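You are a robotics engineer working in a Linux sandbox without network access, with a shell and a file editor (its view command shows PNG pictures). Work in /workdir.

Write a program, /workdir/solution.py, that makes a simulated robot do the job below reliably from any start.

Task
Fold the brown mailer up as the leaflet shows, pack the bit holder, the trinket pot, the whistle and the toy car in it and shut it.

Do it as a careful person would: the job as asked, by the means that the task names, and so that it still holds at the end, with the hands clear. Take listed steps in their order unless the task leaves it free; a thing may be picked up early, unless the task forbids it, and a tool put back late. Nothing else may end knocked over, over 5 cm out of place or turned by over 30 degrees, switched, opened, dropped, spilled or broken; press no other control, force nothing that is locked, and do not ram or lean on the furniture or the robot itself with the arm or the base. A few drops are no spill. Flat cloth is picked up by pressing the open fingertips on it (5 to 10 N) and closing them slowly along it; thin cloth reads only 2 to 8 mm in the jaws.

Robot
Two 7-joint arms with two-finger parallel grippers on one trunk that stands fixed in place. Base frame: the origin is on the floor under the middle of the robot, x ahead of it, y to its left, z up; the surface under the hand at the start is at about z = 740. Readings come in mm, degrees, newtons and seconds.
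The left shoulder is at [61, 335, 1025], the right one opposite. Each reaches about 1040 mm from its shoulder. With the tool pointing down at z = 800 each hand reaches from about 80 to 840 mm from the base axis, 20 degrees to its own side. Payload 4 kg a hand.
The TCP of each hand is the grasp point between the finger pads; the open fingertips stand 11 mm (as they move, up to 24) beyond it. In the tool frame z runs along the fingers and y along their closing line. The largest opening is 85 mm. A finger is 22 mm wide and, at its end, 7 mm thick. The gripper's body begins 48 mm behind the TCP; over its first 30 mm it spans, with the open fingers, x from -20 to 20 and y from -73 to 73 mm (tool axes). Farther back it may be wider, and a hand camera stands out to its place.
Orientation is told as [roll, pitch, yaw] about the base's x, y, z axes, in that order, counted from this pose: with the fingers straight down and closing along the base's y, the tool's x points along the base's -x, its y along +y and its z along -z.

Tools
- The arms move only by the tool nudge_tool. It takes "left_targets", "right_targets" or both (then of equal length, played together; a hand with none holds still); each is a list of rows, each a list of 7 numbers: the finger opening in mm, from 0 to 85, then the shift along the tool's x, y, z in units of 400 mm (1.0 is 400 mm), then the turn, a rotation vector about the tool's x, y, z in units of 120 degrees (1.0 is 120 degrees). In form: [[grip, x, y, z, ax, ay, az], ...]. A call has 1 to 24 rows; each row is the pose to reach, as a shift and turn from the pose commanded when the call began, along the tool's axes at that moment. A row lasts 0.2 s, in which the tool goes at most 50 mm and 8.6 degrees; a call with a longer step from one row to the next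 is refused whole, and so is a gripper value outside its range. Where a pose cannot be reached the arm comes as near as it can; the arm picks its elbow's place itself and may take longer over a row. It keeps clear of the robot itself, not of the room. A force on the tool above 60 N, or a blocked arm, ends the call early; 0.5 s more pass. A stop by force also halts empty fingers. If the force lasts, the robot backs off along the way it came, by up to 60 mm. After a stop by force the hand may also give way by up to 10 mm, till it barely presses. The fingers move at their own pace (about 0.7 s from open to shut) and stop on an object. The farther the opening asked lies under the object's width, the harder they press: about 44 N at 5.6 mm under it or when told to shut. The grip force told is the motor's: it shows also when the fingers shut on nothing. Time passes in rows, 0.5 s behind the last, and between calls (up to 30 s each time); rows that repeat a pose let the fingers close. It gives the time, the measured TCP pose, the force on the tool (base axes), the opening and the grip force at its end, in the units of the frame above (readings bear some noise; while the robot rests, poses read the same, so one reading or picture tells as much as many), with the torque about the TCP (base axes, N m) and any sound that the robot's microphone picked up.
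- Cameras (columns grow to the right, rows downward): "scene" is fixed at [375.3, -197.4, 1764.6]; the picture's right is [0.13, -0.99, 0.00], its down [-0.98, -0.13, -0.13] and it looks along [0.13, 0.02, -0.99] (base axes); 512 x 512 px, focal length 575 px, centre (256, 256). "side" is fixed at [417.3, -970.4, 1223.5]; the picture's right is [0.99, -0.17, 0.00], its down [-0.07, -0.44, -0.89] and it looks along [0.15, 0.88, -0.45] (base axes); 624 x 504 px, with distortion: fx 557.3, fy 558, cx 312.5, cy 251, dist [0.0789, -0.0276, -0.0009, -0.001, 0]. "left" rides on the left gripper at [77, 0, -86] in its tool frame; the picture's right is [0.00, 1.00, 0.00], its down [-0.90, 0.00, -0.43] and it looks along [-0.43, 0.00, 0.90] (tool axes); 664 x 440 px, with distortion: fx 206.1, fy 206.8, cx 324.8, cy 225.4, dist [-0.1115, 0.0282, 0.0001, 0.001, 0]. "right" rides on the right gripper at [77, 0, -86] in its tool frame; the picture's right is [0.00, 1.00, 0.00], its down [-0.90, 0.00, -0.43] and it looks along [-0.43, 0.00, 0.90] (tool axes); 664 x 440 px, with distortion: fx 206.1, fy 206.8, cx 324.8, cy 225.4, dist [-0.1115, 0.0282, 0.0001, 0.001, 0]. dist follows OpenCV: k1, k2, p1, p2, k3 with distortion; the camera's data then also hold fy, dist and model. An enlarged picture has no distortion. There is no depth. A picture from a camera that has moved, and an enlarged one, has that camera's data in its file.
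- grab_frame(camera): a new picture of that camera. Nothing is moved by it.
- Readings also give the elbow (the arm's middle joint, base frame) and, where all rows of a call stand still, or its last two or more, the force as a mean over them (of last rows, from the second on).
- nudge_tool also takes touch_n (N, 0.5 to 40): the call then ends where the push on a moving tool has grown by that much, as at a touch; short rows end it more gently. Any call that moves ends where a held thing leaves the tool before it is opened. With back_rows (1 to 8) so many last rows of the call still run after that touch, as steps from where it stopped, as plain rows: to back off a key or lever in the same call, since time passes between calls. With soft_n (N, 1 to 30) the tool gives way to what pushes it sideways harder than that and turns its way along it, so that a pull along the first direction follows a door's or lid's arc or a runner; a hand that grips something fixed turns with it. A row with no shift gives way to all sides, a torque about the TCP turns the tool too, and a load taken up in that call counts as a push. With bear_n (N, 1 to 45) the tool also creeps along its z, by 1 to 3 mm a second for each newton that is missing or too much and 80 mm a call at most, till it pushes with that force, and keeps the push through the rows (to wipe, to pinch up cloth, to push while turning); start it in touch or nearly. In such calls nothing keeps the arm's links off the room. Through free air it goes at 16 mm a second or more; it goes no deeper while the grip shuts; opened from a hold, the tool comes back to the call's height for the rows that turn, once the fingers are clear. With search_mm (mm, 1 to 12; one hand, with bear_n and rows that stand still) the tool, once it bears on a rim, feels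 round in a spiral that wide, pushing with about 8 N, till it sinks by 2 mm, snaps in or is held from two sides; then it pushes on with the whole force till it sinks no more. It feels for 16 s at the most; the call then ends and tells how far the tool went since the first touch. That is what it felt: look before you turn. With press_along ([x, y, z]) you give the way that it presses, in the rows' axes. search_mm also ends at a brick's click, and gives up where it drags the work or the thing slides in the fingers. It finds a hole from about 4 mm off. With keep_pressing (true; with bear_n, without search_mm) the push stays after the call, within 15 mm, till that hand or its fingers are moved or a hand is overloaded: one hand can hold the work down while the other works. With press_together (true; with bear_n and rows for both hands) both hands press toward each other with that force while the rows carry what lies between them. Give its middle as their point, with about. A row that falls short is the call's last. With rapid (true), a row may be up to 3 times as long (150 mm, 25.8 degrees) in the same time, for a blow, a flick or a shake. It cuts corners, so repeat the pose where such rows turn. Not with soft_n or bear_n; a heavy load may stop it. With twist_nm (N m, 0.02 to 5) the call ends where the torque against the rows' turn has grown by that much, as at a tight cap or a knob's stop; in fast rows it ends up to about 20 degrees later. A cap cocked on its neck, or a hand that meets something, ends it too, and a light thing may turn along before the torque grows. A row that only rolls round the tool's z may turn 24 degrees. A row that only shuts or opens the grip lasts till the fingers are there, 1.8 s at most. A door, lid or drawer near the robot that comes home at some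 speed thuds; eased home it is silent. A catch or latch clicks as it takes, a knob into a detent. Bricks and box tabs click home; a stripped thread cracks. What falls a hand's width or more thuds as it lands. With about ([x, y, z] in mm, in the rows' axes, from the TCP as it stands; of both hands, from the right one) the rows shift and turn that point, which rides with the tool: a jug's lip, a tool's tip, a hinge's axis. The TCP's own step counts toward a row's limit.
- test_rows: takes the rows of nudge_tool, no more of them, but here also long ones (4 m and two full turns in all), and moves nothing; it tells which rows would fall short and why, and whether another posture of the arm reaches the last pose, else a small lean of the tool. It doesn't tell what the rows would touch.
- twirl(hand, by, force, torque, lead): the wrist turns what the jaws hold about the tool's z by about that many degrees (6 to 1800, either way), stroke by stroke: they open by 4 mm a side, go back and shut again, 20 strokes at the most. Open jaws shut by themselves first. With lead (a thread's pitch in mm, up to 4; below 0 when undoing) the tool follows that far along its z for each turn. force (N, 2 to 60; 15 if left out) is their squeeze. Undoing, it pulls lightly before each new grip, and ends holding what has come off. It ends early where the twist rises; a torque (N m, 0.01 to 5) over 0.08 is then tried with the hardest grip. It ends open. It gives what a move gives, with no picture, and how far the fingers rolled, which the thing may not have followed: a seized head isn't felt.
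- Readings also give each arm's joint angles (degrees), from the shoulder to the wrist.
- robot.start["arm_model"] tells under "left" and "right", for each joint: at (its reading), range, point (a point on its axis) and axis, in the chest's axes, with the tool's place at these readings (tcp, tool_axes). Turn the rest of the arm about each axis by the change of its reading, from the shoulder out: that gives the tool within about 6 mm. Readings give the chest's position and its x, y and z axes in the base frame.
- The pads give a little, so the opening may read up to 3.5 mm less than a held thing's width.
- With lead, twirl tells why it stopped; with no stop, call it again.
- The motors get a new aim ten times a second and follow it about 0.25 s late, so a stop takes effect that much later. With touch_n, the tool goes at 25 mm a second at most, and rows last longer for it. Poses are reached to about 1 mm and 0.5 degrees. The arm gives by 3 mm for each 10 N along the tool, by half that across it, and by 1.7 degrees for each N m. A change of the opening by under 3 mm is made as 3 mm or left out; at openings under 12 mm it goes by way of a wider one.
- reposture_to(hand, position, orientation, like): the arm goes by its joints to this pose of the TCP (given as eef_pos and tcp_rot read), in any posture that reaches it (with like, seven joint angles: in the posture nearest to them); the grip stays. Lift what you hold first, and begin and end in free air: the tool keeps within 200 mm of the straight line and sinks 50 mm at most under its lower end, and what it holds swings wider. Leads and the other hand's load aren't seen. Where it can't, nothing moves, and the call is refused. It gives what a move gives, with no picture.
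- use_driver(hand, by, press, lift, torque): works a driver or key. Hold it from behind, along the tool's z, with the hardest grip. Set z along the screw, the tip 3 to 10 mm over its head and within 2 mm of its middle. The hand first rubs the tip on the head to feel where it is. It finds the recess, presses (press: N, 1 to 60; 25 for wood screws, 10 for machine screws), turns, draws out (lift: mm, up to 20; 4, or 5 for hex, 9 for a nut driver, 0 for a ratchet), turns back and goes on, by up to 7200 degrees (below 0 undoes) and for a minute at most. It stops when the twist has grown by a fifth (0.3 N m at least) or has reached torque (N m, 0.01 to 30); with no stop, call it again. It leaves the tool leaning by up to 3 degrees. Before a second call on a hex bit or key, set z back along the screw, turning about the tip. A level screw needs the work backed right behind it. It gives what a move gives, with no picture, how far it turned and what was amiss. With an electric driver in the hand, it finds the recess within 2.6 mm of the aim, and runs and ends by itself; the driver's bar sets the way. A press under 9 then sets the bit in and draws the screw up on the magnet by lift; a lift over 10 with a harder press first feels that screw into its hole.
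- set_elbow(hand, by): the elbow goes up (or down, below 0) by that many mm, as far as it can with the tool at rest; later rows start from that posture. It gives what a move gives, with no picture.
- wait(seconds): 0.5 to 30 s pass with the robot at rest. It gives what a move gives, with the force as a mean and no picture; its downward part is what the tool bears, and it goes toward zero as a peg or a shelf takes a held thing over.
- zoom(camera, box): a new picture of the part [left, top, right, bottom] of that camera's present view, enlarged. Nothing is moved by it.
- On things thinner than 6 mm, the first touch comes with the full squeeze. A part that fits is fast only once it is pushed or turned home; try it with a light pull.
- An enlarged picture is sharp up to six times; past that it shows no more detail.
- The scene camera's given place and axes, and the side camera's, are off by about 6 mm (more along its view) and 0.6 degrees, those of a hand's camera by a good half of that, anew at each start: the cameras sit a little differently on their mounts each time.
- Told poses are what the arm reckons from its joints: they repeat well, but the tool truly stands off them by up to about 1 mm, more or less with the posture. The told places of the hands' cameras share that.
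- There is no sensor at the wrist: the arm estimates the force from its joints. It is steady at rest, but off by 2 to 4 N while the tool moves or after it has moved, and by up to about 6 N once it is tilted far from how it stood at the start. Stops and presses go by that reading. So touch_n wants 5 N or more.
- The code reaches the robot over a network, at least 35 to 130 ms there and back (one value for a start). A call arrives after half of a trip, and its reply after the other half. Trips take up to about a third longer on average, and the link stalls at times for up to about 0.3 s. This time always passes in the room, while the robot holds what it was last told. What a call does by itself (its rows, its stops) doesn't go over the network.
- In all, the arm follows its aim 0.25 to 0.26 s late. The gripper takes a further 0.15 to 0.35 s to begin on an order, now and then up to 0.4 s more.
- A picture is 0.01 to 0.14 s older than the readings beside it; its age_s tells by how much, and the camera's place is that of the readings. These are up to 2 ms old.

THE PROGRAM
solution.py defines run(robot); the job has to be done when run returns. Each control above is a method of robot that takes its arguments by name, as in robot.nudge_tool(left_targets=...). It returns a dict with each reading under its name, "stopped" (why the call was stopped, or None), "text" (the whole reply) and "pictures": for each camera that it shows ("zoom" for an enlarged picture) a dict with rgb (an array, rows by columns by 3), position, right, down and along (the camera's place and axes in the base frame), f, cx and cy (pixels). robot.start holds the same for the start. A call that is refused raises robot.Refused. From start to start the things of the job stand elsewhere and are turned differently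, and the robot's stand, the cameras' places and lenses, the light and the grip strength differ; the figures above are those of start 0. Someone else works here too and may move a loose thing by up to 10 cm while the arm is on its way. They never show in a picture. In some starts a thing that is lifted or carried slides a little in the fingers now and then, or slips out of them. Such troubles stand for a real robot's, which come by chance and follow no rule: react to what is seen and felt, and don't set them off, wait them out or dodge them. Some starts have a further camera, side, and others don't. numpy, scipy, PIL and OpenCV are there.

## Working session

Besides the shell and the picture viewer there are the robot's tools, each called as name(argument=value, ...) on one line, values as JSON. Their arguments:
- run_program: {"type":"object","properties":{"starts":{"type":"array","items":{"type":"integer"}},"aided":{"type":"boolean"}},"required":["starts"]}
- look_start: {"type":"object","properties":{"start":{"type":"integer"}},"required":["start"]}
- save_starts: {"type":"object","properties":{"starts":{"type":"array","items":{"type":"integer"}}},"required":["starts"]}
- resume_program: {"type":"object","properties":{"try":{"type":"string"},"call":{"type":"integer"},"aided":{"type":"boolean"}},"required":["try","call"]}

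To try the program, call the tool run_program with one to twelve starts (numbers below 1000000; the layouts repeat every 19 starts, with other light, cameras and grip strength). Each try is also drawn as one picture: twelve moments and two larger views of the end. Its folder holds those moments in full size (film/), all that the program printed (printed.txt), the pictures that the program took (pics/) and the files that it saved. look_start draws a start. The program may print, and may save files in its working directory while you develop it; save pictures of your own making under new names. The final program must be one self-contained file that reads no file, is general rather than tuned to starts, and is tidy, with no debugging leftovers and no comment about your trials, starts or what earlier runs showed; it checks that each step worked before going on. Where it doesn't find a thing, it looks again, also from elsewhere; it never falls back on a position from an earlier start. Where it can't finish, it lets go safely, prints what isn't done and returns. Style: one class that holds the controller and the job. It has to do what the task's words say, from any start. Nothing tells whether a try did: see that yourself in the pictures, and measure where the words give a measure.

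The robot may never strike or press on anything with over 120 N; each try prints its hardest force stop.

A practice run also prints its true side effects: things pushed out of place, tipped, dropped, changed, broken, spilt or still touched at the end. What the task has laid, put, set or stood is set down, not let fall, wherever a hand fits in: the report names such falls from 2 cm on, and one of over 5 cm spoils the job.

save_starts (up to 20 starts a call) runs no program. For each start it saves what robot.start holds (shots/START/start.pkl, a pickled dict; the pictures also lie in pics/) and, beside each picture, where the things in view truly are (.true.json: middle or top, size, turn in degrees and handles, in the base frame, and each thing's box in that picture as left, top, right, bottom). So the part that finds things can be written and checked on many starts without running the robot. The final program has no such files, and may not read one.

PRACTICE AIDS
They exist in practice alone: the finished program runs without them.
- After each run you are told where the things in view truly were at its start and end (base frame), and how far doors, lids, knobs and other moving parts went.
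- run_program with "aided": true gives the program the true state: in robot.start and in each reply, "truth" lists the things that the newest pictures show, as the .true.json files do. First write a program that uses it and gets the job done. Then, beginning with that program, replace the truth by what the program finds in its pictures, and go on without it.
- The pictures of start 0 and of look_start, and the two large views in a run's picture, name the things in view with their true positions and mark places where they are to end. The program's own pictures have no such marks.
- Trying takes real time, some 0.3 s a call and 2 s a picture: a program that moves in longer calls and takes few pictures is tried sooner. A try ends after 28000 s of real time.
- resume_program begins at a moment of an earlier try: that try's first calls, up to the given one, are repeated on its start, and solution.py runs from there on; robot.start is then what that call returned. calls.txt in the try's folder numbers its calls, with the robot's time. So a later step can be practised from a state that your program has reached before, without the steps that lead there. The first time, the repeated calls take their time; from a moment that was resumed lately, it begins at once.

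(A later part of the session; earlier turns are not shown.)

```bash
cd /workdir; python3 -c "
import json,glob,pickle
import numpy as np
allp={}
for i in range(19):
    T={}
    for f in glob.glob(f'shots/{i}/pics/*.true.json'):
        for t in json.load(open(f))['things']: T[t['name']]=t
    s=pickle.load(open(f'shots/{i}/start.pkl','rb'))
    m=T['brown mailer'];tr=T.get('order tray',{})
    print(i,m['centre'],m['size'],m['yaw'],'tray',tr.get('centre'),tr.get('yaw'), len(s['pictures']),s['left_eef_pos'],s['right_eef_pos'],[n for n in T if 'mailer' not in n and 'tray' not in n and n not in ('bit holder','trinket pot','whistle','toy car')])
    a=np.radians(m['yaw']);R=np.array([[np.cos(a),-np.sin(a)],[np.sin(a),np.cos(a)]])
    for n,t in T.items():
        if 'pivot' in t:
            loc=lambda p:np.round(R.T@(np.array(p[:2])-m['centre'][:2]),1).tolist()
            allp.setdefault(n,[]).append(sum([loc(t['centre']),loc(t['pivot'])]+[loc(h) for h in t.get('handles',[])],[])+t['shut_open'])
for n in sorted(allp):
    print(n,len(allp[n]),np.round(np.mean(allp[n],0),1).tolist(),np.std(allp[n],0).max().round(1))
"
```

```text
0 [473.0, -188.0, 741.0] [196.0, 123.0, 3.0] 143.0 tray [505.0, 70.0, 746.0] -90.0 4 [529.6, 121.7, 991.8] [463.4, -282.9, 1047.2] []
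1 [398.0, -311.0, 741.0] [196.0, 123.0, 3.0] -85.0 tray [509.0, 134.0, 746.0] -101.0 4 [452.1, 83.1, 1070.7] [492.1, -230.5, 1043.0] []
2 [446.0, -197.0, 741.0] [196.0, 123.0, 3.0] -78.0 tray [510.0, 137.0, 746.0] -93.0 4 [504.3, 202.6, 983.3] [499.7, -213.2, 1013.6] []
3 [439.0, -163.0, 741.0] [196.0, 123.0, 3.0] -78.0 tray [505.0, 170.0, 746.0] -90.0 4 [496.9, 218.2, 1032.1] [502.4, -207.6, 1012.0] []
4 [440.0, -222.0, 741.0] [196.0, 123.0, 3.0] -80.0 tray [503.0, 137.0, 746.0] -86.0 4 [505.7, 199.5, 987.8] [497.8, -218.6, 1052.9] []
5 [327.0, -186.0, 741.0] [196.0, 123.0, 3.0] -96.0 tray [456.0, 177.0, 746.0] -89.0 4 [487.9, 239.2, 991.6] [442.3, -125.7, 1063.6] []
6 [388.0, -100.0, 741.0] [196.0, 123.0, 3.0] -89.0 tray [447.0, 219.0, 746.0] -94.0 4 [471.3, 270.2, 1057.6] [524.3, -140.0, 1031.6] []
7 [441.0, -163.0, 741.0] [196.0, 123.0, 3.0] -121.0 tray None None 4 [518.1, 298.3, 1052.8] [491.9, -230.9, 1016.9] []
8 [390.0, -221.0, 741.0] [196.0, 123.0, 3.0] -113.0 tray [405.0, 166.0, 746.0] -88.0 4 [487.7, 241.3, 989.7] [501.9, -209.3, 995.7] []
9 [408.0, -154.0, 741.0] [196.0, 123.0, 3.0] -109.0 tray [502.0, 178.0, 746.0] -84.0 4 [491.7, 297.9, 983.2] [503.3, -204.9, 1021.4] []
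10 [492.0, -113.0, 741.0] [196.0, 123.0, 3.0] -45.0 tray [555.0, 270.0, 746.0] -90.0 4 [511.4, 375.3, 1011.8] [523.2, -145.5, 1023.1] []
11 [428.0, -128.0, 741.0] [196.0, 123.0, 3.0] -88.0 tray [556.0, 170.0, 746.0] -93.0 4 [472.7, 268.5, 1023.5] [496.8, -220.4, 1061.7] []
12 [413.0, -160.0, 741.0] [196.0, 123.0, 3.0] -68.0 tray None None 4 [415.5, 197.1, 1076.9] [513.3, -178.2, 1010.5] []
13 [362.0, -111.0, 741.0] [196.0, 123.0, 3.0] -111.0 tray None None 4 [486.2, 395.8, 1052.2] [450.9, -89.4, 1027.6] []
14 [455.0, -142.0, 741.0] [196.0, 123.0, 3.0] -161.0 tray [513.0, 182.0, 746.0] -105.0 4 [471.2, 271.1, 1003.6] [529.2, -125.9, 981.9] []
15 [423.0, -276.0, 741.0] [196.0, 123.0, 3.0] -71.0 tray [506.0, 113.0, 746.0] -89.0 4 [528.9, 124.7, 1016.0] [525.9, -300.3, 996.4] []
16 [479.0, -221.0, 741.0] [196.0, 123.0, 3.0] -66.0 tray [554.0, 164.0, 746.0] -89.0 4 [501.6, 209.2, 1005.5] [480.0, -256.6, 999.9] []
17 [423.0, -237.0, 741.0] [196.0, 123.0, 3.0] -86.0 tray [502.0, 73.0, 746.0] -108.0 4 [509.2, 189.9, 989.2] [493.0, -229.2, 1004.1] []
18 [466.0, -143.0, 741.0] [196.0, 123.0, 3.0] -84.0 tray None None 4 [423.4, 179.1, 1082.5] [444.7, -116.5, 1042.5] []
brown mailer back wall 19 [-0.1, 90.6, -0.2, 61.4, 90.0, 0.0] 0.7
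brown mailer front wall 12 [0.1, -90.3, 0.0, -61.4, 90.0, 0.0] 0.4
brown mailer left back ear 15 [-122.3, 89.0, -95.0, 91.1, -144.3, 85.0, 90.0, 0.0] 0.8
brown mailer left front ear 4 [-122.0, -89.6, -94.4, -91.6, -144.4, -85.6, 90.0, 0.0] 0.6
brown mailer left inner wall 8 [-191.7, -0.5, -163.0, -0.4, -212.3, -0.6, 90.0, 0.0] 1.0
brown mailer left lid wing 10 [-108.4, 180.8, -87.1, 177.8, -127.8, 194.3, 90.0, 0.0] 1.0
brown mailer left outer wall 13 [-127.5, -0.2, -98.3, -0.1, 90.0, 0.0] 0.6
brown mailer left wall top 7 [-159.8, -0.1, -156.1, -0.1, 90.0, 0.0] 0.8
brown mailer lid 17 [-0.3, 179.4, -0.1, 119.4, 90.0, 0.0] 1.1
brown mailer right back ear 16 [122.2, 89.4, 94.8, 91.2, 144.3, 85.4, 90.0, 0.0] 0.9
brown mailer right front ear 6 [122.7, -88.8, 95.4, -91.1, 144.8, -84.6, 90.0, 0.0] 0.8
brown mailer right inner wall 6 [191.6, 0.9, 163.1, 0.9, 212.3, 1.4, 90.0, 0.0] 0.9
brown mailer right lid wing 11 [108.1, 180.9, 86.8, 177.8, 127.7, 194.2, 90.0, 0.0] 1.2
brown mailer right outer wall 13 [127.6, 0.1, 98.3, -0.0, 90.0, 0.0] 0.9
brown mailer right wall top 11 [159.8, 0.2, 156.3, 0.3, 90.0, 0.0] 1.2
brown mailer tuck flap 7 [-0.4, 264.5, -0.2, 239.0, -0.5, 282.1, 90.0, 0.0] 1.6
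```

```bash
cd /workdir; cat > solution.py <<'EOF'
import numpy as np, pickle
from PIL import Image
def run(robot):
    r=robot.nudge_tool(left_targets=[[85,0,0.1*i,0,0,0,0] for i in range(1,5)], right_targets=[[85,0,-0.1*i,0,0,0,0] for i in range(1,5)])
    print(r['text']); print(r.keys(), r['pictures'].keys())
    print([a for a in dir(robot) if not a.startswith('_')])
    r=robot.zoom(camera='scene',box=[190,0,440,200])
    print(r['text'], {k:(v if k!='rgb' else v.shape) for k,v in r['pictures']['zoom'].items()})
    robot.zoom(camera='scene',box=[195,10,315,130])
    robot.zoom(camera='scene',box=[300,0,420,120])
    robot.zoom(camera='scene',box=[195,70,315,190])
    robot.zoom(camera='scene',box=[300,60,420,180])
    robot.zoom(camera='scene',box=[190,160,450,420])
    robot.grab_frame(camera='side')
EOF
```

```text
(no output)
```

run_program(starts=[5], aided=true)

```text
start 5: the program ran to its end; ended at 2 s after 8 calls; force stops 0; side effects: none; picture: runs/002_start5/film.png
truly, at the start (base frame, mm): brown mailer middle [327.0, -186.0, 741.0], turned -96.0 degrees; bit holder middle [382.0, 170.0, 753.0], turned -86.0 degrees; brown mailer inside top [331.0, -187.0, 743.0], turned -96.0 degrees; trinket pot middle [481.0, 157.0, 753.0], turned -79.0 degrees; whistle middle [430.0, 193.0, 752.0], turned -94.0 degrees; toy car middle [541.0, 184.0, 754.0], turned -83.0 degrees; order tray middle [456.0, 177.0, 746.0], turned -89.0 degrees; brown mailer left back ear middle [428.0, -73.0, 741.0], turned to 0.0 degrees (shut 90.0, open 0.0); brown mailer back wall middle [417.0, -195.0, 741.0], turned to -0.0 degrees (shut 90.0, open 0.0); brown mailer left lid wing middle [518.0, -96.0, 741.0], turned to 0.0 degrees (shut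 90.0, open 0.0); brown mailer lid middle [506.0, -204.0, 741.0], turned to -0.0 degrees (shut 90.0, open 0.0); brown mailer left outer wall middle [340.0, -60.0, 741.0], turned to 0.0 degrees (shut 90.0, open 0.0); brown mailer left wall top middle [343.0, -27.0, 741.0], turned to 0.0 degrees (shut 90.0, open 0.0); brown mailer left inner wall middle [346.0, 4.0, 741.0], turned to 0.0 degrees (shut 90.0, open 0.0); brown mailer tuck flap middle [591.0, -212.0, 741.0], turned to -0.0 degrees (shut 90.0, open 0.0); brown mailer right lid wing middle [496.0, -312.0, 741.0], turned to 0.0 degrees (shut 90.0, open 0.0)
truly, at the end (base frame, mm): brown mailer middle [327.0, -186.0, 741.0], turned -96.0 degrees; bit holder middle [382.0, 170.0, 753.0], turned -86.0 degrees; brown mailer inside top [331.0, -187.0, 743.0], turned -96.0 degrees; trinket pot middle [481.0, 157.0, 753.0], turned -79.0 degrees; whistle middle [430.0, 193.0, 752.0], turned -94.0 degrees; toy car middle [541.0, 184.0, 754.0], turned -83.0 degrees; brown mailer right back ear middle [404.0, -317.0, 741.0], turned to 0.0 degrees (shut 90.0, open 0.0); brown mailer right lid wing middle [496.0, -312.0, 741.0], turned to 0.0 degrees (shut 90.0, open 0.0); brown mailer back wall middle [417.0, -195.0, 741.0], turned to -0.0 degrees (shut 90.0, open 0.0); order tray middle [456.0, 177.0, 746.0], turned -89.0 degrees; brown mailer lid middle [506.0, -204.0, 741.0], turned to -0.0 degrees (shut 90.0, open 0.0); brown mailer right outer wall middle [315.0, -313.0, 741.0], turned to 0.0 degrees (shut 90.0, open 0.0); mailing box lid middle [382.0, -523.0, 810.0], turned to -0.0 degrees (shut 0.0, open 120.0); brown mailer right wall top middle [311.0, -345.0, 741.0], turned to 0.0 degrees (shut 90.0, open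 0.0); brown mailer right inner wall middle [308.0, -377.0, 741.0], turned to 0.0 degrees (shut 90.0, open 0.0); brown mailer tuck flap middle [591.0, -212.0, 741.0], turned to -0.0 degrees (shut 90.0, open 0.0)
truly, parts that move: brown mailer left back ear turns from 90 (shut) to 0 (open) degrees: 0 at the start, 0 to 0 on the way, 0 at the end; brown mailer back wall turns from 90 (shut) to 0 (open) degrees: -0 at the start, -0 to -0 on the way, -0 at the end; brown mailer left lid wing turns from 90 (shut) to 0 (open) degrees: 0 at the start, 0 to 0 on the way, 0 at the end; brown mailer lid turns from 90 (shut) to 0 (open) degrees: -0 at the start, -0 to -0 on the way, -0 at the end; brown mailer left outer wall turns from 90 (shut) to 0 (open) degrees: 0 at the start, 0 to 0 on the way, 0 at the end; brown mailer left wall top turns from 90 (shut) to 0 (open) degrees: 0 at the start, 0 to 0 on the way, 0 at the end; brown mailer left inner wall turns from 90 (shut) to 0 (open) degrees: 0 at the start, 0 to 0 on the way, 0 at the end; brown mailer tuck flap turns from 90 (shut) to 0 (open) degrees: -0 at the start, -0 to -0 on the way, -0 at the end
time_s: 1.5
left_eef_pos: [487.7, 399.8, 992.1]
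left_tcp_rot: [-0.1, 0.1, 0.0]
left_contact_force: [-0.2, -0.6, -1.6]
left_ft_torque: [-0.03, 0.04, 0.12]
left_width: 85.2
left_gripper_force: 0.1
left_joint angles: [-34.2, 23.9, -35.8, 91.5, 14.6, 69.4, 175.6]
left_elbow: [195.0, 430.0, 1410.9]
right_eef_pos: [442.3, -286.5, 1063.4]
right_tcp_rot: [0.1, 0.0, 0.0]
right_contact_force: [0.5, 1.6, 0.3]
right_ft_torque: [-0.27, 0.24, -0.12]
right_width: 85.2
right_gripper_force: 0.0
right_joint angles: [-23.3, 13.8, -37.6, 90.5, 8.4, 78.5, 164.8]
right_elbow: [146.1, -374.0, 1434.0]
left joints allow a turn about the tool's z of: [50.0, -360.0]
right joints allow a turn about the tool's z of: [350.0, -10.0]
chest position: [0.1, 0.0, 1024.8]
chest axes: [[1.0, 0.0, 0.0], [0.0, 1.0, 0.0], [0.0, 0.0, 1.0]]
dict_keys(['stopped', 'text', 'time_s', 'left_eef_pos', 'left_tcp_rot', 'left_contact_force', 'left_ft_torque', 'left_width', 'left_gripper_force', 'left_joint angles', 'left_elbow', 'right_eef_pos', 'right_tcp_rot', 'right_contact_force', 'right_ft_torque', 'right_width', 'right_gripper_force', 'right_joint angles', 'right_elbow', "left joints allow a turn about the tool's z of", "right joints allow a turn about the tool's z of", 'chest position', 'chest axes', 'truth', 'pictures']) dict_keys([])
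['Refused', 'start']
2.05 times; it has an f, cx and cy of its own {'position': array([  14.6,  -42.1, 2104.5]), 'right': array([-0.0406, -0.9992,  0.    ]), 'down': array([-0.9433,  0.0384, -0.3298]), 'along': array([ 0.3295, -0.0134, -0.944 ]), 'f': 1440.5, 'cx': 135.2, 'cy': 524.3, 'age_s': 0.052, 'rgb': (512, 512, 3)}
```

```bash
cd /workdir; ls -R runs/002_start5 | head -50; cat runs/002_start5/calls.txt; python3 -c "
from PIL import Image
import glob
fs=sorted(glob.glob('runs/002_start5/pics/*zoom*.png'))
W=Image.new('RGB',(512*3,512*2))
for i,f in enumerate(fs): W.paste(Image.open(f),((i%3)*512,(i//3)*512))
W.save('pics/m1.png')"
```

```text
runs/002_start5:
calls.txt
film
film.png
pics
printed.txt
solution.py

runs/002_start5/film:
00_0s.png
01_0s.png
02_0s.png
03_0s.png
04_0s.png
05_0s.png
06_2s.png
07_2s.png
08_2s.png
09_2s.png
10_2s.png
11_2s.png

runs/002_start5/pics:
000_left.json
000_left.png
000_right.json
000_right.png
000_scene.json
000_scene.png
000_side.json
000_side.png
002_zoom.json
002_zoom.png
003_zoom.json
003_zoom.png
004_zoom.json
004_zoom.png
005_zoom.json
005_zoom.png
006_zoom.json
006_zoom.png
007_zoom.json
007_zoom.png
008_side.json
008_side.png
1 1.5 s nudge_tool
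2 1.6 s zoom
3 1.6 s zoom
4 1.7 s zoom
5 1.8 s zoom
6 1.8 s zoom
7 1.9 s zoom
8 2.0 s grab_frame
```

View /workdir/pics/m1.png

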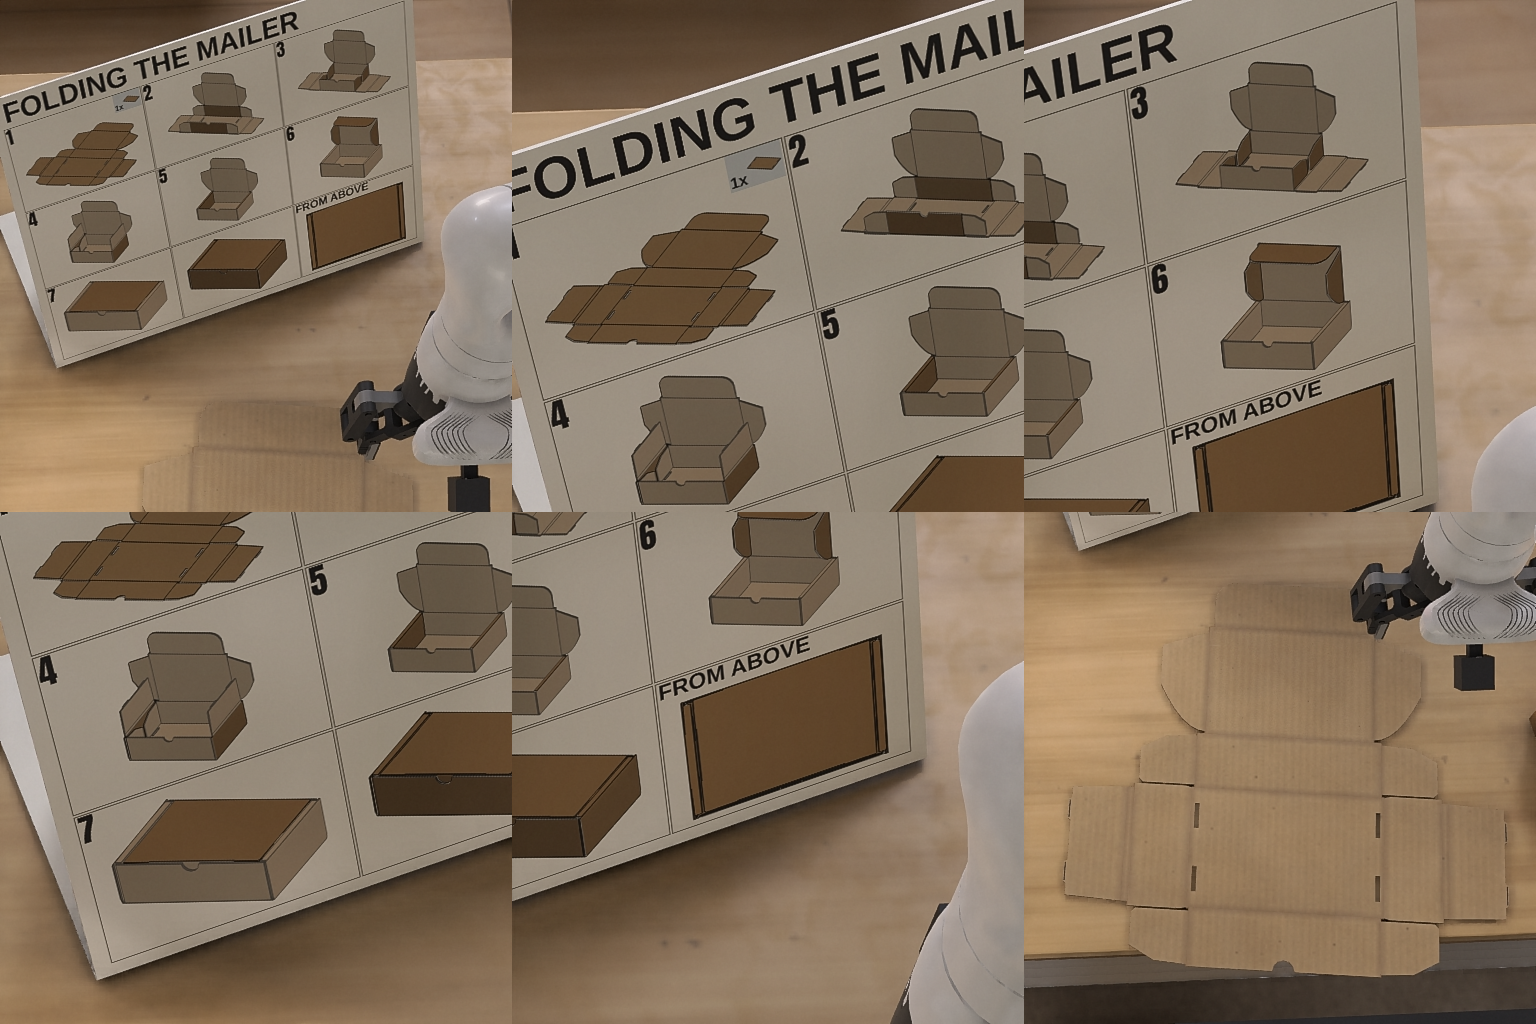

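View /workdir/runs/002_start5/film.png

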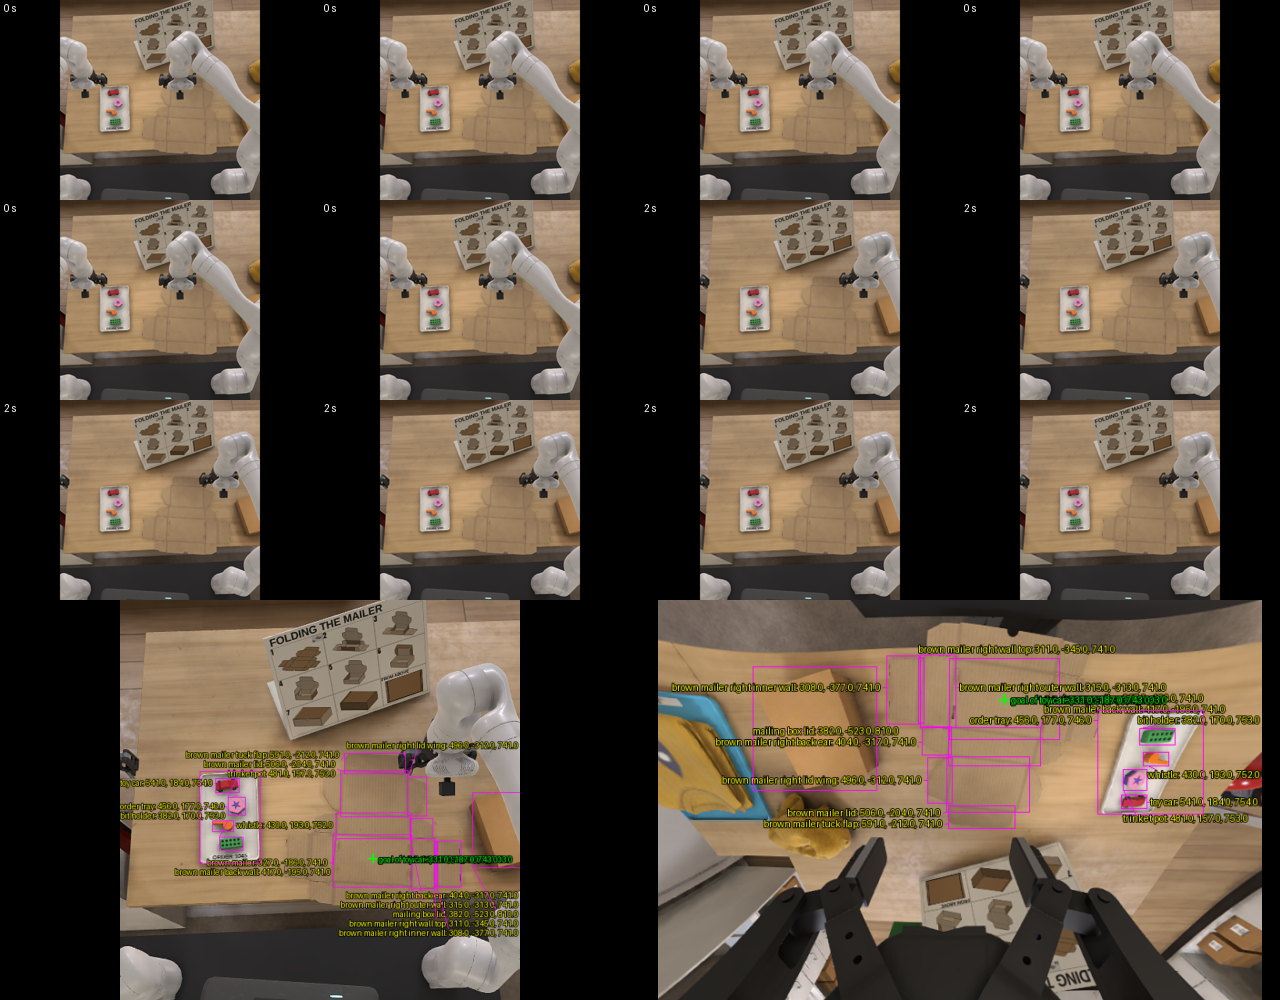

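```bash
mkdir -p /workdir/dev; cd /workdir; python3 -c "import mujoco; print(mujoco.__version__)"; cat > dev/lib.py <<'EOF'
import numpy as np
from scipy.spatial.transform import Rotation as Rot
R0=np.diag([-1.,1,-1])
def rot(axis,deg):
    a=np.array({'x':[1,0,0],'y':[0,1,0],'z':[0,0,1]}[axis] if isinstance(axis,str) else axis,float)
    return Rot.from_rotvec(a/np.linalg.norm(a)*np.radians(deg)).as_matrix()
def V(*a): return np.array(a,float)
def unit(a): a=np.array(a,float); return a/np.linalg.norm(a)
def frame(z,cam):
    z=unit(z); x=np.array(cam,float); x=unit(x-z*(x@z)); return np.column_stack([x,np.cross(z,x),z])
SH={'back wall':'B','front wall':'F','left back ear':'LBe','right back ear':'RBe','left front ear':'LFe','right front ear':'RFe','lid':'lid','tuck flap':'tuck','left lid wing':'Lw','right lid wing':'Rw','left outer wall':'Lo','left wall top':'Lt','left inner wall':'Li','right outer wall':'Ro','right wall top':'Rt','right inner wall':'Ri'}
class Lab:
    def __init__(s,robot):
        s.robot=robot; s.r=robot.start; s.T={}; s.n=0
        s.take(robot.start)
        s.cmd={h:s.meas(h) for h in('left','right')}
        s.grip={h:(0 if s.r[h+'_width']<2 else round(s.r[h+'_width'])) for h in('left','right')}
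        for h in s.grip: s.grip[h]=min(85,s.grip[h])
    def take(s,r):
        if 'left_eef_pos' in r: s.r=r
        t=r.get('truth')
        if t is not None:
            if isinstance(t,dict): t=t.get('things',t)
            s.seen={x['name']:x for x in t}; s.T.update(s.seen)
        return r
    def meas(s,h):
        return np.array(s.r[h+'_eef_pos'],float),Rot.from_euler('xyz',s.r[h+'_tcp_rot'],degrees=True).as_matrix()@R0
    def force(s,h): return np.array(s.r[h+'_contact_force'],float)
    def box(s):
        m=s.T['brown mailer']; s.O=V(m['centre'][0],m['centre'][1],740); s.Rb=rot('z',m['yaw'])
    def P(s,x,y,z): return s.O+s.Rb@V(x,y,z)
    def D(s,x,y,z): return s.Rb@V(x,y,z)
    def tip(s,xyz,z=(0,0,-1),cam=(0,-1,0),off=(0,0,24),g=None):
        R=s.Rb@frame(z,cam); return (s.P(*xyz)-R@V(*off),R,g)
    def rep(s,tag=''):
        m=s.seen.get('brown mailer',{})
        a=' '.join(f"{v}={s.seen['brown mailer '+k]['now']:.0f}" for k,v in SH.items() if 'brown mailer '+k in s.seen and abs(s.seen['brown mailer '+k]['now'])>0.4)
        o=f"[{s.n}] {tag} t={s.r['time_s']} box={m.get('centre')},{m.get('yaw')},{m.get('tilt')} {a}"
        for h in('left','right'):
            p,R=s.meas(h); o+=f" | {h[0]} tip={np.round(s.Rb.T@(p+R[:,2]*24-s.O),1).tolist()} F={np.round(s.Rb.T@s.force(h),1).tolist()} w={s.r[h+'_width']}"
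        if s.r.get('stopped'): o+=' STOP '+str(s.r['stopped'])
        ex=[l for l in s.r['text'].split('\n') if not l.startswith(('left','right','chest','time_s'))]
        print(o,*ex)
    def call(s,name,**k):
        s.n+=1; return s.take(getattr(s.robot,name)(**k))
    def go(s,left=None,right=None,step=45,turn=8,hold=0,**kw):
        W={h:([w] if isinstance(w,tuple) else w) for h,w in(('left',left),('right',right)) if w is not None}
        n=max(len(w) for w in W.values()); rows={h:[] for h in W}
        cur={h:(*s.cmd[h],s.grip[h]) for h in W}
        for i in range(n):
            nx={}
            for h in W:
                w=W[h][min(i,len(W[h])-1)]; nx[h]=(w[0],w[1],cur[h][2] if len(w)<3 or w[2] is None else w[2])
            k=max(1,*[int(np.ceil(max(np.linalg.norm(nx[h][0]-cur[h][0])/step,np.degrees(Rot.from_matrix(cur[h][1].T@nx[h][1]).magnitude())/turn)-1e-6)) for h in W])
            for h in W:
                rv=Rot.from_matrix(cur[h][1].T@nx[h][1]).as_rotvec()
                for j in range(1,k+1):
                    f=j/k; rows[h].append((cur[h][0]*(1-f)+nx[h][0]*f,cur[h][1]@Rot.from_rotvec(rv*f).as_matrix(),nx[h][2]))
            cur=nx
        for h in W: rows[h]+=[rows[h][-1]]*hold
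        N=len(next(iter(rows.values()))); per=int(np.ceil(N/np.ceil(N/21)))
        for a in range(0,N,per):
            arg={}
            for h in W:
                p,R=s.cmd[h]
                arg[h+'_targets']=[[float(g),*(R.T@(q-p)/400).tolist(),*(Rot.from_matrix(R.T@Q).as_rotvec(degrees=True)/120).tolist()] for q,Q,g in rows[h][a:a+per]]
            r=s.call('nudge_tool',**arg,**kw)
            for h in W:
                q,Q,g=rows[h][a:a+per][-1]; s.cmd[h]=(q,Q); s.grip[h]=g
                if r['stopped'] or 'bear_n' in kw or 'soft_n' in kw: s.cmd[h]=s.meas(h)
                elif np.linalg.norm(s.meas(h)[0]-q)>8: print('   off',h,np.round(s.meas(h)[0]-q,1))
            if r['stopped']: break
        return r
    def rel(s,h,d,g=None): return (s.cmd[h][0]+s.D(*d),s.cmd[h][1],g)
    def shot(s,cam='side',at=None,size=220):
        if at is None: return s.call('grab_frame',camera=cam)
        c=s.cams[cam]; d=s.P(*at)-c['position']; z=d@c['along']
        u=c['cx']+c['f']*(d@c['right'])/z; v=c['cy']+c['f']*(d@c['down'])/z; w=size*c['f']/z/2
        H,Wd=c['rgb'].shape[:2]
        return s.call('zoom',camera=cam,box=[int(max(0,u-w)),int(max(0,v-w)),int(min(Wd,u+w)),int(min(H,v+w))])
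EOF
cat > dev/e1.py <<'EOF'
def run(robot):
    s=Lab(robot); s.box(); s.cams=robot.start['pictures']
    s.go(left=s.tip((-30,0,60),g=0),right=s.tip((245,0,60),g=0)); s.rep('above')
    s.go(right=s.tip((245,0,8)));s.rep()
    s.go(right=s.tip((245,0,-6)),step=1,touch_n=5); s.rep('table'); print(s.r['text'])
    s.go(right=s.rel('right',(0,0,0)),hold=2); s.rep('still')
    s.go(right=s.rel('right',(0,0,1)),hold=2); s.rep('up1')
    s.go(right=s.rel('right',(0,0,1)),hold=2); s.rep('up1')
    s.go(left=s.tip((-30,0,8)));s.rep()
    s.go(left=s.rel('left',(0,0,0)),hold=5,bear_n=15,keep_pressing=True); s.rep('press'); print(s.r['text'])
    s.go(right=s.tip((232,0,1)),step=5); s.rep()
    for x in range(230,219,-1):
        s.go(right=s.tip((x,0,1)),hold=2); s.rep(x)
    s.shot('side',(200,0,20),150)
    for a in range(3,31,3):
        s.go(right=s.tip((163+57*np.cos(np.radians(a)),0,1+57*np.sin(np.radians(a)))),hold=1); s.rep(a)
    s.shot('side',(200,0,20),150)
EOF
cat dev/lib.py dev/e1.py > solution.py
```

```text
3.10.0
```

run_program(starts=[6], aided=true)

```text
start 6: the program ran to its end; ended at 36 s after 32 calls; force stops 0; side effects: order box is still touched; picture: runs/003_start6/film.png
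truly, at the start (base frame, mm): brown mailer middle [388.0, -100.0, 741.0], turned -89.0 degrees; bit holder middle [373.0, 219.0, 753.0], turned -91.0 degrees; brown mailer inside top [392.0, -100.0, 743.0], turned -89.0 degrees; trinket pot middle [471.0, 197.0, 753.0], turned -84.0 degrees; whistle middle [423.0, 237.0, 752.0], turned -99.0 degrees; toy car middle [532.0, 217.0, 754.0], turned -88.0 degrees; brown mailer lid middle [567.0, -97.0, 741.0], turned to -0.0 degrees (shut 90.0, open 0.0); brown mailer back wall middle [478.0, -99.0, 741.0], turned to -0.0 degrees (shut 90.0, open 0.0); brown mailer right lid wing middle [570.0, -206.0, 741.0], turned to 0.0 degrees (shut 90.0, open 0.0); brown mailer right back ear middle [479.0, -221.0, 741.0], turned to 0.0 degrees (shut 90.0, open 0.0); brown mailer tuck flap middle [652.0, -96.0, 741.0], turned to -0.0 degrees (shut 90.0, open 0.0); order tray middle [447.0, 219.0, 746.0], turned -94.0 degrees; brown mailer left lid wing middle [567.0, 11.0, 741.0], turned to 0.0 degrees (shut 90.0, open 0.0); brown mailer right outer wall middle [389.0, -228.0, 741.0], turned to 0.0 degrees (shut 90.0, open 0.0); brown mailer left back ear middle [475.0, 23.0, 741.0], turned to 0.0 degrees (shut 90.0, open 0.0); brown mailer right wall top middle [390.0, -260.0, 741.0], turned to 0.0 degrees (shut 90.0, open 0.0)
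truly, at the end (base frame, mm): brown mailer middle [388.0, -100.0, 741.0], turned -89.0 degrees; bit holder middle [373.0, 219.0, 753.0], turned -91.0 degrees; brown mailer inside top [392.0, -100.0, 743.0], turned -89.0 degrees; trinket pot middle [471.0, 197.0, 753.0], turned -84.0 degrees; whistle middle [423.0, 237.0, 752.0], turned -99.0 degrees; toy car middle [532.0, 217.0, 754.0], turned -88.0 degrees; brown mailer right inner wall middle [391.0, -292.0, 742.0], turned to 0.0 degrees (shut 90.0, open 0.0); brown mailer right wall top middle [390.0, -260.0, 742.0], turned to -0.0 degrees (shut 90.0, open 0.0); brown mailer back wall middle [478.0, -99.0, 741.0], turned to 0.0 degrees (shut 90.0, open 0.0); brown mailer right outer wall middle [390.0, -228.0, 742.0], turned to 0.0 degrees (shut 90.0, open 0.0); brown mailer front wall middle [297.0, -102.0, 741.0], turned to 0.0 degrees (shut 90.0, open 0.0); brown mailer left outer wall middle [386.0, 27.0, 741.0], turned to 0.0 degrees (shut 90.0, open 0.0); brown mailer left back ear middle [475.0, 23.0, 741.0], turned to 0.0 degrees (shut 90.0, open 0.0); brown mailer left front ear middle [297.0, 21.0, 741.0], turned to 0.0 degrees (shut 90.0, open 0.0); brown mailer left wall top middle [385.0, 60.0, 741.0], turned to -0.0 degrees (shut 90.0, open 0.0); brown mailer right back ear middle [479.0, -221.0, 741.0], turned to 0.0 degrees (shut 90.0, open 0.0)
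truly, parts that move: brown mailer lid turns from 90 (shut) to 0 (open) degrees: -0 at the start, -0 to -0 on the way, -0 at the end; brown mailer back wall turns from 90 (shut) to 0 (open) degrees: -0 at the start, -0 to -0 on the way, 0 at the end; brown mailer right lid wing turns from 90 (shut) to 0 (open) degrees: 0 at the start, 0 to 0 on the way, 0 at the end; brown mailer right back ear turns from 90 (shut) to 0 (open) degrees: 0 at the start, 0 to 0 on the way, 0 at the end; brown mailer tuck flap turns from 90 (shut) to 0 (open) degrees: -0 at the start, -0 to -0 on the way, -0 at the end; brown mailer left lid wing turns from 90 (shut) to 0 (open) degrees: 0 at the start, 0 to 0 on the way, 0 at the end; brown mailer right outer wall turns from 90 (shut) to 0 (open) degrees: 0 at the start, 0 to 0 on the way, 0 at the end; brown mailer left back ear turns from 90 (shut) to 0 (open) degrees: 0 at the start, 0 to 0 on the way, 0 at the end
5] 225 t=20.7 box=[388.0, -100.0, 741.0],-89.0,0  | l tip=[-29.6, 0.6, 2.5] F=[-4.1, -2.7, 14.1] w=0.0 | r tip=[225.7, -0.5, 0.7] F=[3.9, 1.2, 0.8] w=0.0
[16] 224 t=21.8 box=[388.0, -100.0, 741.0],-89.0,0  | l tip=[-29.6, 0.6, 2.5] F=[-4.1, -2.8, 14.0] w=0.0 | r tip=[224.7, -0.7, 1.5] F=[2.4, 0.6, 0.6] w=0.0
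[17] 223 t=23.0 box=[388.0, -100.0, 741.0],-89.0,0  | l tip=[-29.6, 0.6, 2.5] F=[-4.2, -2.9, 13.9] w=0.0 | r tip=[224.0, -0.2, 1.7] F=[3.5, -0.5, 2.9] w=0.0
[18] 222 t=24.1 box=[388.0, -100.0, 741.0],-89.0,0  | l tip=[-29.6, 0.6, 2.5] F=[-4.1, -2.8, 13.9] w=0.0 | r tip=[222.8, -0.2, 2.3] F=[3.8, -0.3, 4.1] w=0.0
[19] 221 t=25.3 box=[388.0, -100.0, 741.0],-89.0,0  | l tip=[-29.6, 0.6, 2.5] F=[-4.0, -2.6, 14.0] w=0.0 | r tip=[222.8, -0.2, 2.3] F=[3.9, -0.3, 4.2] w=0.0
[20] 220 t=26.4 box=[388.0, -100.0, 741.0],-89.0,0  | l tip=[-29.6, 0.6, 2.5] F=[-4.2, -2.8, 13.9] w=0.0 | r tip=[221.4, -0.2, 2.5] F=[1.8, -0.3, 4.0] w=0.0
[22] 3 t=27.5 box=[388.0, -100.0, 741.0],-89.0,0  | l tip=[-29.6, 0.6, 2.5] F=[-4.1, -2.8, 14.0] w=0.0 | r tip=[220.1, -0.1, 3.4] F=[1.7, 1.0, -1.8] w=0.0
[23] 6 t=28.4 box=[388.0, -100.0, 741.0],-89.0,0  | l tip=[-29.5, 0.6, 2.5] F=[-4.2, -3.0, 14.1] w=0.0 | r tip=[219.9, -0.5, 7.2] F=[0.4, 0.6, 0.3] w=0.0
[24] 9 t=29.4 box=[388.0, -100.0, 741.0],-89.0,0  | l tip=[-29.5, 0.6, 2.5] F=[-4.1, -2.8, 13.8] w=0.0 | r tip=[219.7, -0.1, 9.8] F=[1.6, 1.5, -0.7] w=0.0
[25] 12 t=30.4 box=[388.0, -100.0, 741.0],-89.0,0  | l tip=[-29.5, 0.6, 2.5] F=[-4.0, -2.7, 13.9] w=0.0 | r tip=[219.3, -0.3, 13.1] F=[1.6, 1.1, -0.2] w=0.0
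[26] 15 t=31.3 box=[388.0, -100.0, 741.0],-89.0,0  | l tip=[-29.5, 0.6, 2.5] F=[-3.9, -2.6, 14.1] w=0.0 | r tip=[218.5, -0.6, 15.4] F=[1.9, -0.3, 0.7] w=0.0
[27] 18 t=32.3 box=[388.0, -100.0, 741.0],-89.0,0  | l tip=[-29.5, 0.6, 2.5] F=[-4.8, -3.2, 15.7] w=0.0 | r tip=[217.2, -0.7, 18.4] F=[0.4, -0.1, -1.4] w=0.0
[28] 21 t=33.2 box=[388.0, -100.0, 741.0],-89.0,0  | l tip=[-29.5, 0.6, 2.5] F=[-4.9, -3.2, 16.1] w=0.0 | r tip=[216.3, 0.1, 21.6] F=[1.8, 0.6, 0.9] w=0.0
[29] 24 t=34.2 box=[388.0, -100.0, 741.0],-89.0,0  | l tip=[-29.5, 0.6, 2.5] F=[-4.7, -3.3, 16.0] w=0.0 | r tip=[215.4, -0.5, 24.0] F=[1.3, 0.7, -2.3] w=0.0
[30] 27 t=35.1 box=[388.0, -100.0, 741.0],-89.0,0  | l tip=[-29.5, 0.6, 2.5] F=[-5.0, -3.3, 15.9] w=0.0 | r tip=[214.2, 0.1, 27.1] F=[1.1, -1.0, -0.8] w=0.0
[31] 30 t=36.1 box=[388.0, -100.0, 741.0],-89.0,0  | l tip=[-29.5, 0.7, 2.5] F=[-4.7, -3.2, 15.9] w=0.0 | r tip=[212.3, -0.4, 29.6] F=[1.1, 0.7, -1.8] w=0.0
```

```bash
cd /workdir; head -c 5000 runs/003_start6/printed.txt | grep -v -e joint -e elbow -e chest -e width -e gripper; cat > dev/mont.py <<'EOF'
import sys,glob
from PIL import Image,ImageDraw
d=sorted(glob.glob('/workdir/runs/*'))[-1] if sys.argv[1]=='last' else sorted(glob.glob('/workdir/runs/'+sys.argv[1]+'*'))[-1]
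pat=sys.argv[2] if len(sys.argv)>2 else ''
sz=int(sys.argv[3]) if len(sys.argv)>3 else 400
fs=[f for f in sorted(glob.glob(d+'/pics/*.png')) if not f.split('/')[-1].startswith('000') and pat in f.split('/')[-1]]
if len(sys.argv)>4: fs=eval('fs['+sys.argv[4]+']')
nc=min(len(fs),max(1,1600//sz)); nr=(len(fs)+nc-1)//nc
ims=[Image.open(f) for f in fs]; h=max(int(i.height*sz/max(i.size)) for i in ims)
W=Image.new('RGB',(sz*nc,h*nr))
for i,(f,im) in enumerate(zip(fs,ims)):
    k=sz/max(im.size); im=im.resize((int(im.width*k),int(im.height*k)),Image.LANCZOS); ImageDraw.Draw(im).text((2,2),f.split('/')[-1][:-4],fill='yellow'); W.paste(im,((i%nc)*sz,(i//nc)*h))
W.save('/workdir/pics/m.png'); print(d,len(fs))
EOF
python3 dev/mont.py last zoom 512
```

```text
[1] above t=2.6 box=[388.0, -100.0, 741.0],-89.0,0  | l tip=[-28.6, -0.0, 59.9] F=[-0.0, -0.6, 0.3] w=0.0 | r tip=[245.0, -1.0, 59.9] F=[1.9, -0.0, 0.1] w=0.0
[2]  t=3.5 box=[388.0, -100.0, 741.0],-89.0,0  | l tip=[-29.5, 0.3, 60.3] F=[-0.9, -0.4, -0.1] w=0.0 | r tip=[244.7, -0.9, 8.0] F=[1.2, -0.0, 0.0] w=0.0
[3] table t=6.2 box=[388.0, -100.0, 741.0],-89.0,0  | l tip=[-29.5, 0.4, 60.2] F=[-0.8, -0.4, -0.2] w=0.0 | r tip=[244.9, -0.5, -0.2] F=[-0.5, -0.2, 0.8] w=0.0 STOP stopped in row 11 (right hand): the force on the tool changed by as much as was asked; the commanded pose now lies on the row's line, as far along as the tool got stopped in row 11 (right hand): the force on the tool changed by as much as was asked; the commanded pose now lies on the row's line, as far along as the tool got
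time_s: 6.2
left_eef_pos: [387.9, -70.5, 824.2]
left_tcp_rot: [0.0, 0.1, 1.2]
left_contact_force: [-0.4, 0.8, -0.2]
left_ft_torque: [-0.18, 0.05, 0.05]
right_eef_pos: [391.8, -344.9, 763.8]
right_tcp_rot: [0.1, 0.1, 0.8]
right_contact_force: [-0.2, 0.5, 0.8]
right_ft_torque: [-0.09, 0.02, 0.21]
stopped in row 11 (right hand): the force on the tool changed by as much as was asked; the commanded pose now lies on the row's line, as far along as the tool got
[4] still t=7.4 box=[388.0, -100.0, 741.0],-89.0,0  | l tip=[-29.5, 0.4, 60.2] F=[-0.6, -0.5, -0.3] w=0.0 | r tip=[244.9, -0.4, -0.2] F=[-0.4, -0.2, 0.3] w=0.0
[5] up1 t=8.5 box=[388.0, -100.0, 741.0],-89.0,0  | l tip=[-29.5, 0.4, 60.2] F=[-0.8, -0.5, -0.3] w=0.0 | r tip=[245.0, -0.1, 0.7] F=[0.5, 0.5, -0.6] w=0.0
[6] up1 t=9.7 box=[388.0, -100.0, 741.0],-89.0,0  | l tip=[-29.5, 0.4, 60.2] F=[-0.6, -0.4, -0.4] w=0.0 | r tip=[244.9, -0.0, 1.9] F=[1.6, -0.5, -0.2] w=0.0
[7]  t=10.7 box=[388.0, -100.0, 741.0],-89.0,0  | l tip=[-29.6, 0.6, 7.7] F=[-0.4, -0.2, -0.1] w=0.0 | r tip=[244.9, -0.1, 1.8] F=[1.7, -0.5, -0.2] w=0.0
[8] press t=12.4 box=[388.0, -100.0, 741.0],-89.0,0  | l tip=[-29.6, 0.5, 2.5] F=[-4.3, -2.9, 14.0] w=0.0 | r tip=[244.8, -0.3, 1.9] F=[1.7, -0.4, -0.2] w=0.0
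time_s: 12.4
left_eef_pos: [388.0, -70.4, 766.5]
left_tcp_rot: [0.1, 0.0, 1.2]
left_contact_force: [-3.0, 4.2, 14.0]
left_mean force: [-2.57, 3.71, 12.0]
left_still pressing with: 15
left_ft_torque: [0.03, 0.07, -0.12]
right_eef_pos: [392.0, -344.8, 765.9]
right_tcp_rot: [0.1, 0.1, 0.8]
right_contact_force: [-0.4, -1.7, -0.2]
right_mean force: [-0.45, -1.62, -0.19]
right_ft_torque: [0.26, -0.11, -0.01]
[9]  t=13.7 box=[388.0, -100.0, 741.0],-89.0,0  | l tip=[-29.6, 0.5, 2.5] F=[-4.5, -2.9, 14.1] w=0.0 | r tip=[232.0, 0.2, 1.2] F=[2.3, -0.2, -0.1] w=0.0
[10] 230 t=14.8 box=[388.0, -100.0, 741.0],-89.0,0  | l tip=[-29.6, 0.5, 2.5] F=[-4.3, -2.7, 14.0] w=0.0 | r tip=[229.9, -0.1, 1.6] F=[1.6, -0.3, -0.7] w=0.0
[11] 229 t=16.0 box=[388.0, -100.0, 741.0],-89.0,0  | l tip=[-29.6, 0.6, 2.5] F=[-4.1, -2.7, 14.1] w=0.0 | r tip=[228.8, -0.2, 1.7] F=[1.6, 0.1, 0.7] w=0.0
[12] 228 t=17.1 box=[388.0, -100.0, 741.0],-89.0,0  | l tip=[-29.6, 0.6, 2.5] F=[-4.3, -2.8, 14.2] w=0.0 | r tip=[227.8, -0.3, 0.6] F=[0.3, 0.1, -0.2] w=0.0
[13] 227 t=18.3 box=[388.0, -100.0, 741.0],-89.0,0  | l tip=[-29.6, 0.6, 2.5] F=[-4.1, -2.8, 14.0] w=0.0 | r tip=[226.8, -0.5, 1.0] F=[2.0, 1.7, 0.6] w=0.0
[14] 226 t=19.5 box=[388.0, -100.0, 741.0],-89.0,0  | l tip=[-29.6, 0.6, 2.5] F=[-4.2, -2.8, 14.0] w=0.0 | r tip=[226.8, -0.5, 1.0] F=[1.9, 1.8, 0.6] w=0.0
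[15] 225 t=20.7 box=[388.0, -100.0, 741.0],-89.0,0  | l tip=[-29.6, 0.6, 2.5] F=[-4.1, -2.7, 14.1] w=0.0 | r tip=[225.7, -0.5, 0.7] F=[3.9, 1.2, 0.8] w=0.0
[16] 224 t=21.8 box=[388.0, -100.0, 741.0],-89.0,0  | l tip=[-29.6, 0.6, 2.5] F=[-4.1, -2.8, 14.0] w=0.0 | r tip=[224.7, -0.7, 1.5] F=[2.4, 0.6, 0.6] w=0.0
[17] 223 t=23.0 box=[388.0, -100.0, 741.0],-89.0,0  | l tip=[-29.6, 0.6, 2.5] F=[-4.2, -2.9, 13.9] w=0.0 | r tip=[224.0, -0.2, 1.7] F=[3.5, -0.5, 2.9] w=0.0
[18] 222 t=24.1 box=[388.0, -100.0, 741.0],-89.0,0  | l tip=[-29.6, 0.6, 2.5] F=[-4.1, -2.8, 13.9] w=0.0 | r tip=[222.8, -0.2, 2.3] F=[3.8, -0.3, 4.1] w=0.0
[19] 221 t=25.3 box=[388.0, -100.0, 741.0],-89.0,0  | l tip=[-29.6, 0.6
/workdir/runs/003_start6 2
```

View /workdir/pics/m.png

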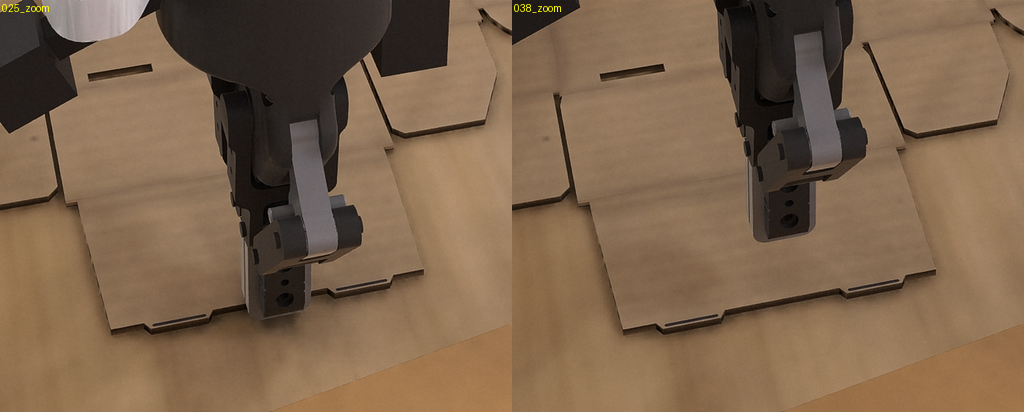

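```bash
cd /workdir; cat > dev/e2.py <<'EOF'
def run(robot):
    s=Lab(robot); s.box(); s.cams=robot.start['pictures']
    s.go(left=s.tip((-30,0,60),g=0),right=s.tip((245,0,60),g=0)); s.rep('above')
    s.go(left=s.tip((-30,0,8)))
    s.go(left=s.rel('left',(0,0,0)),hold=5,bear_n=15,keep_pressing=True); s.rep('press')
    for g in (0,10,20,30,40,50,60,70,85):
        s.go(right=s.tip((270,70,15),g=g),hold=4)
        s.go(right=s.tip((270,70,-20)),step=1,touch_n=5); s.rep(f'table {g}')
        s.go(right=s.tip((270,70,15)))
    s.go(right=s.tip((245,0,60),g=30),hold=3)
    th=np.radians(12)
    z=(-np.sin(th),0,-np.cos(th))
    # the finger on the box's +x side is tool +y or -y
    R=frame(z,(0,-1,0)); sg=np.sign(R[0,1]); off=(0,sg*15,23)
    T=lambda x,h:s.tip((x,0,h),z=z,off=off)
    s.go(right=T(232,8)); s.go(right=T(232,-8),step=1,touch_n=5); s.rep('table')
    h0=(s.cmd['right'][0]+s.cmd['right'][1]@V(*off))[2]-740; print('h0',h0)
    for x in (226,222,220,219,218,217,216,215):
        s.go(right=T(x,h0),hold=1,step=3); s.rep(x)
    s.shot('side',(210,0,15),110)
    for a in range(3,31,3):
        s.go(right=T(163+52*np.cos(np.radians(a)),h0+52*np.sin(np.radians(a))),hold=1); s.rep(a)
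    s.shot('side',(200,0,20),150)
    s.go(right=T(240,60))
    s.go(right=s.tip((245,0,120),z=(0,0,-1),cam=(-1,0,0),g=20)); 
    s.shot('side',(245,0,135),110)
EOF
cat dev/lib.py dev/e2.py > solution.py
```

```text
(no output)
```

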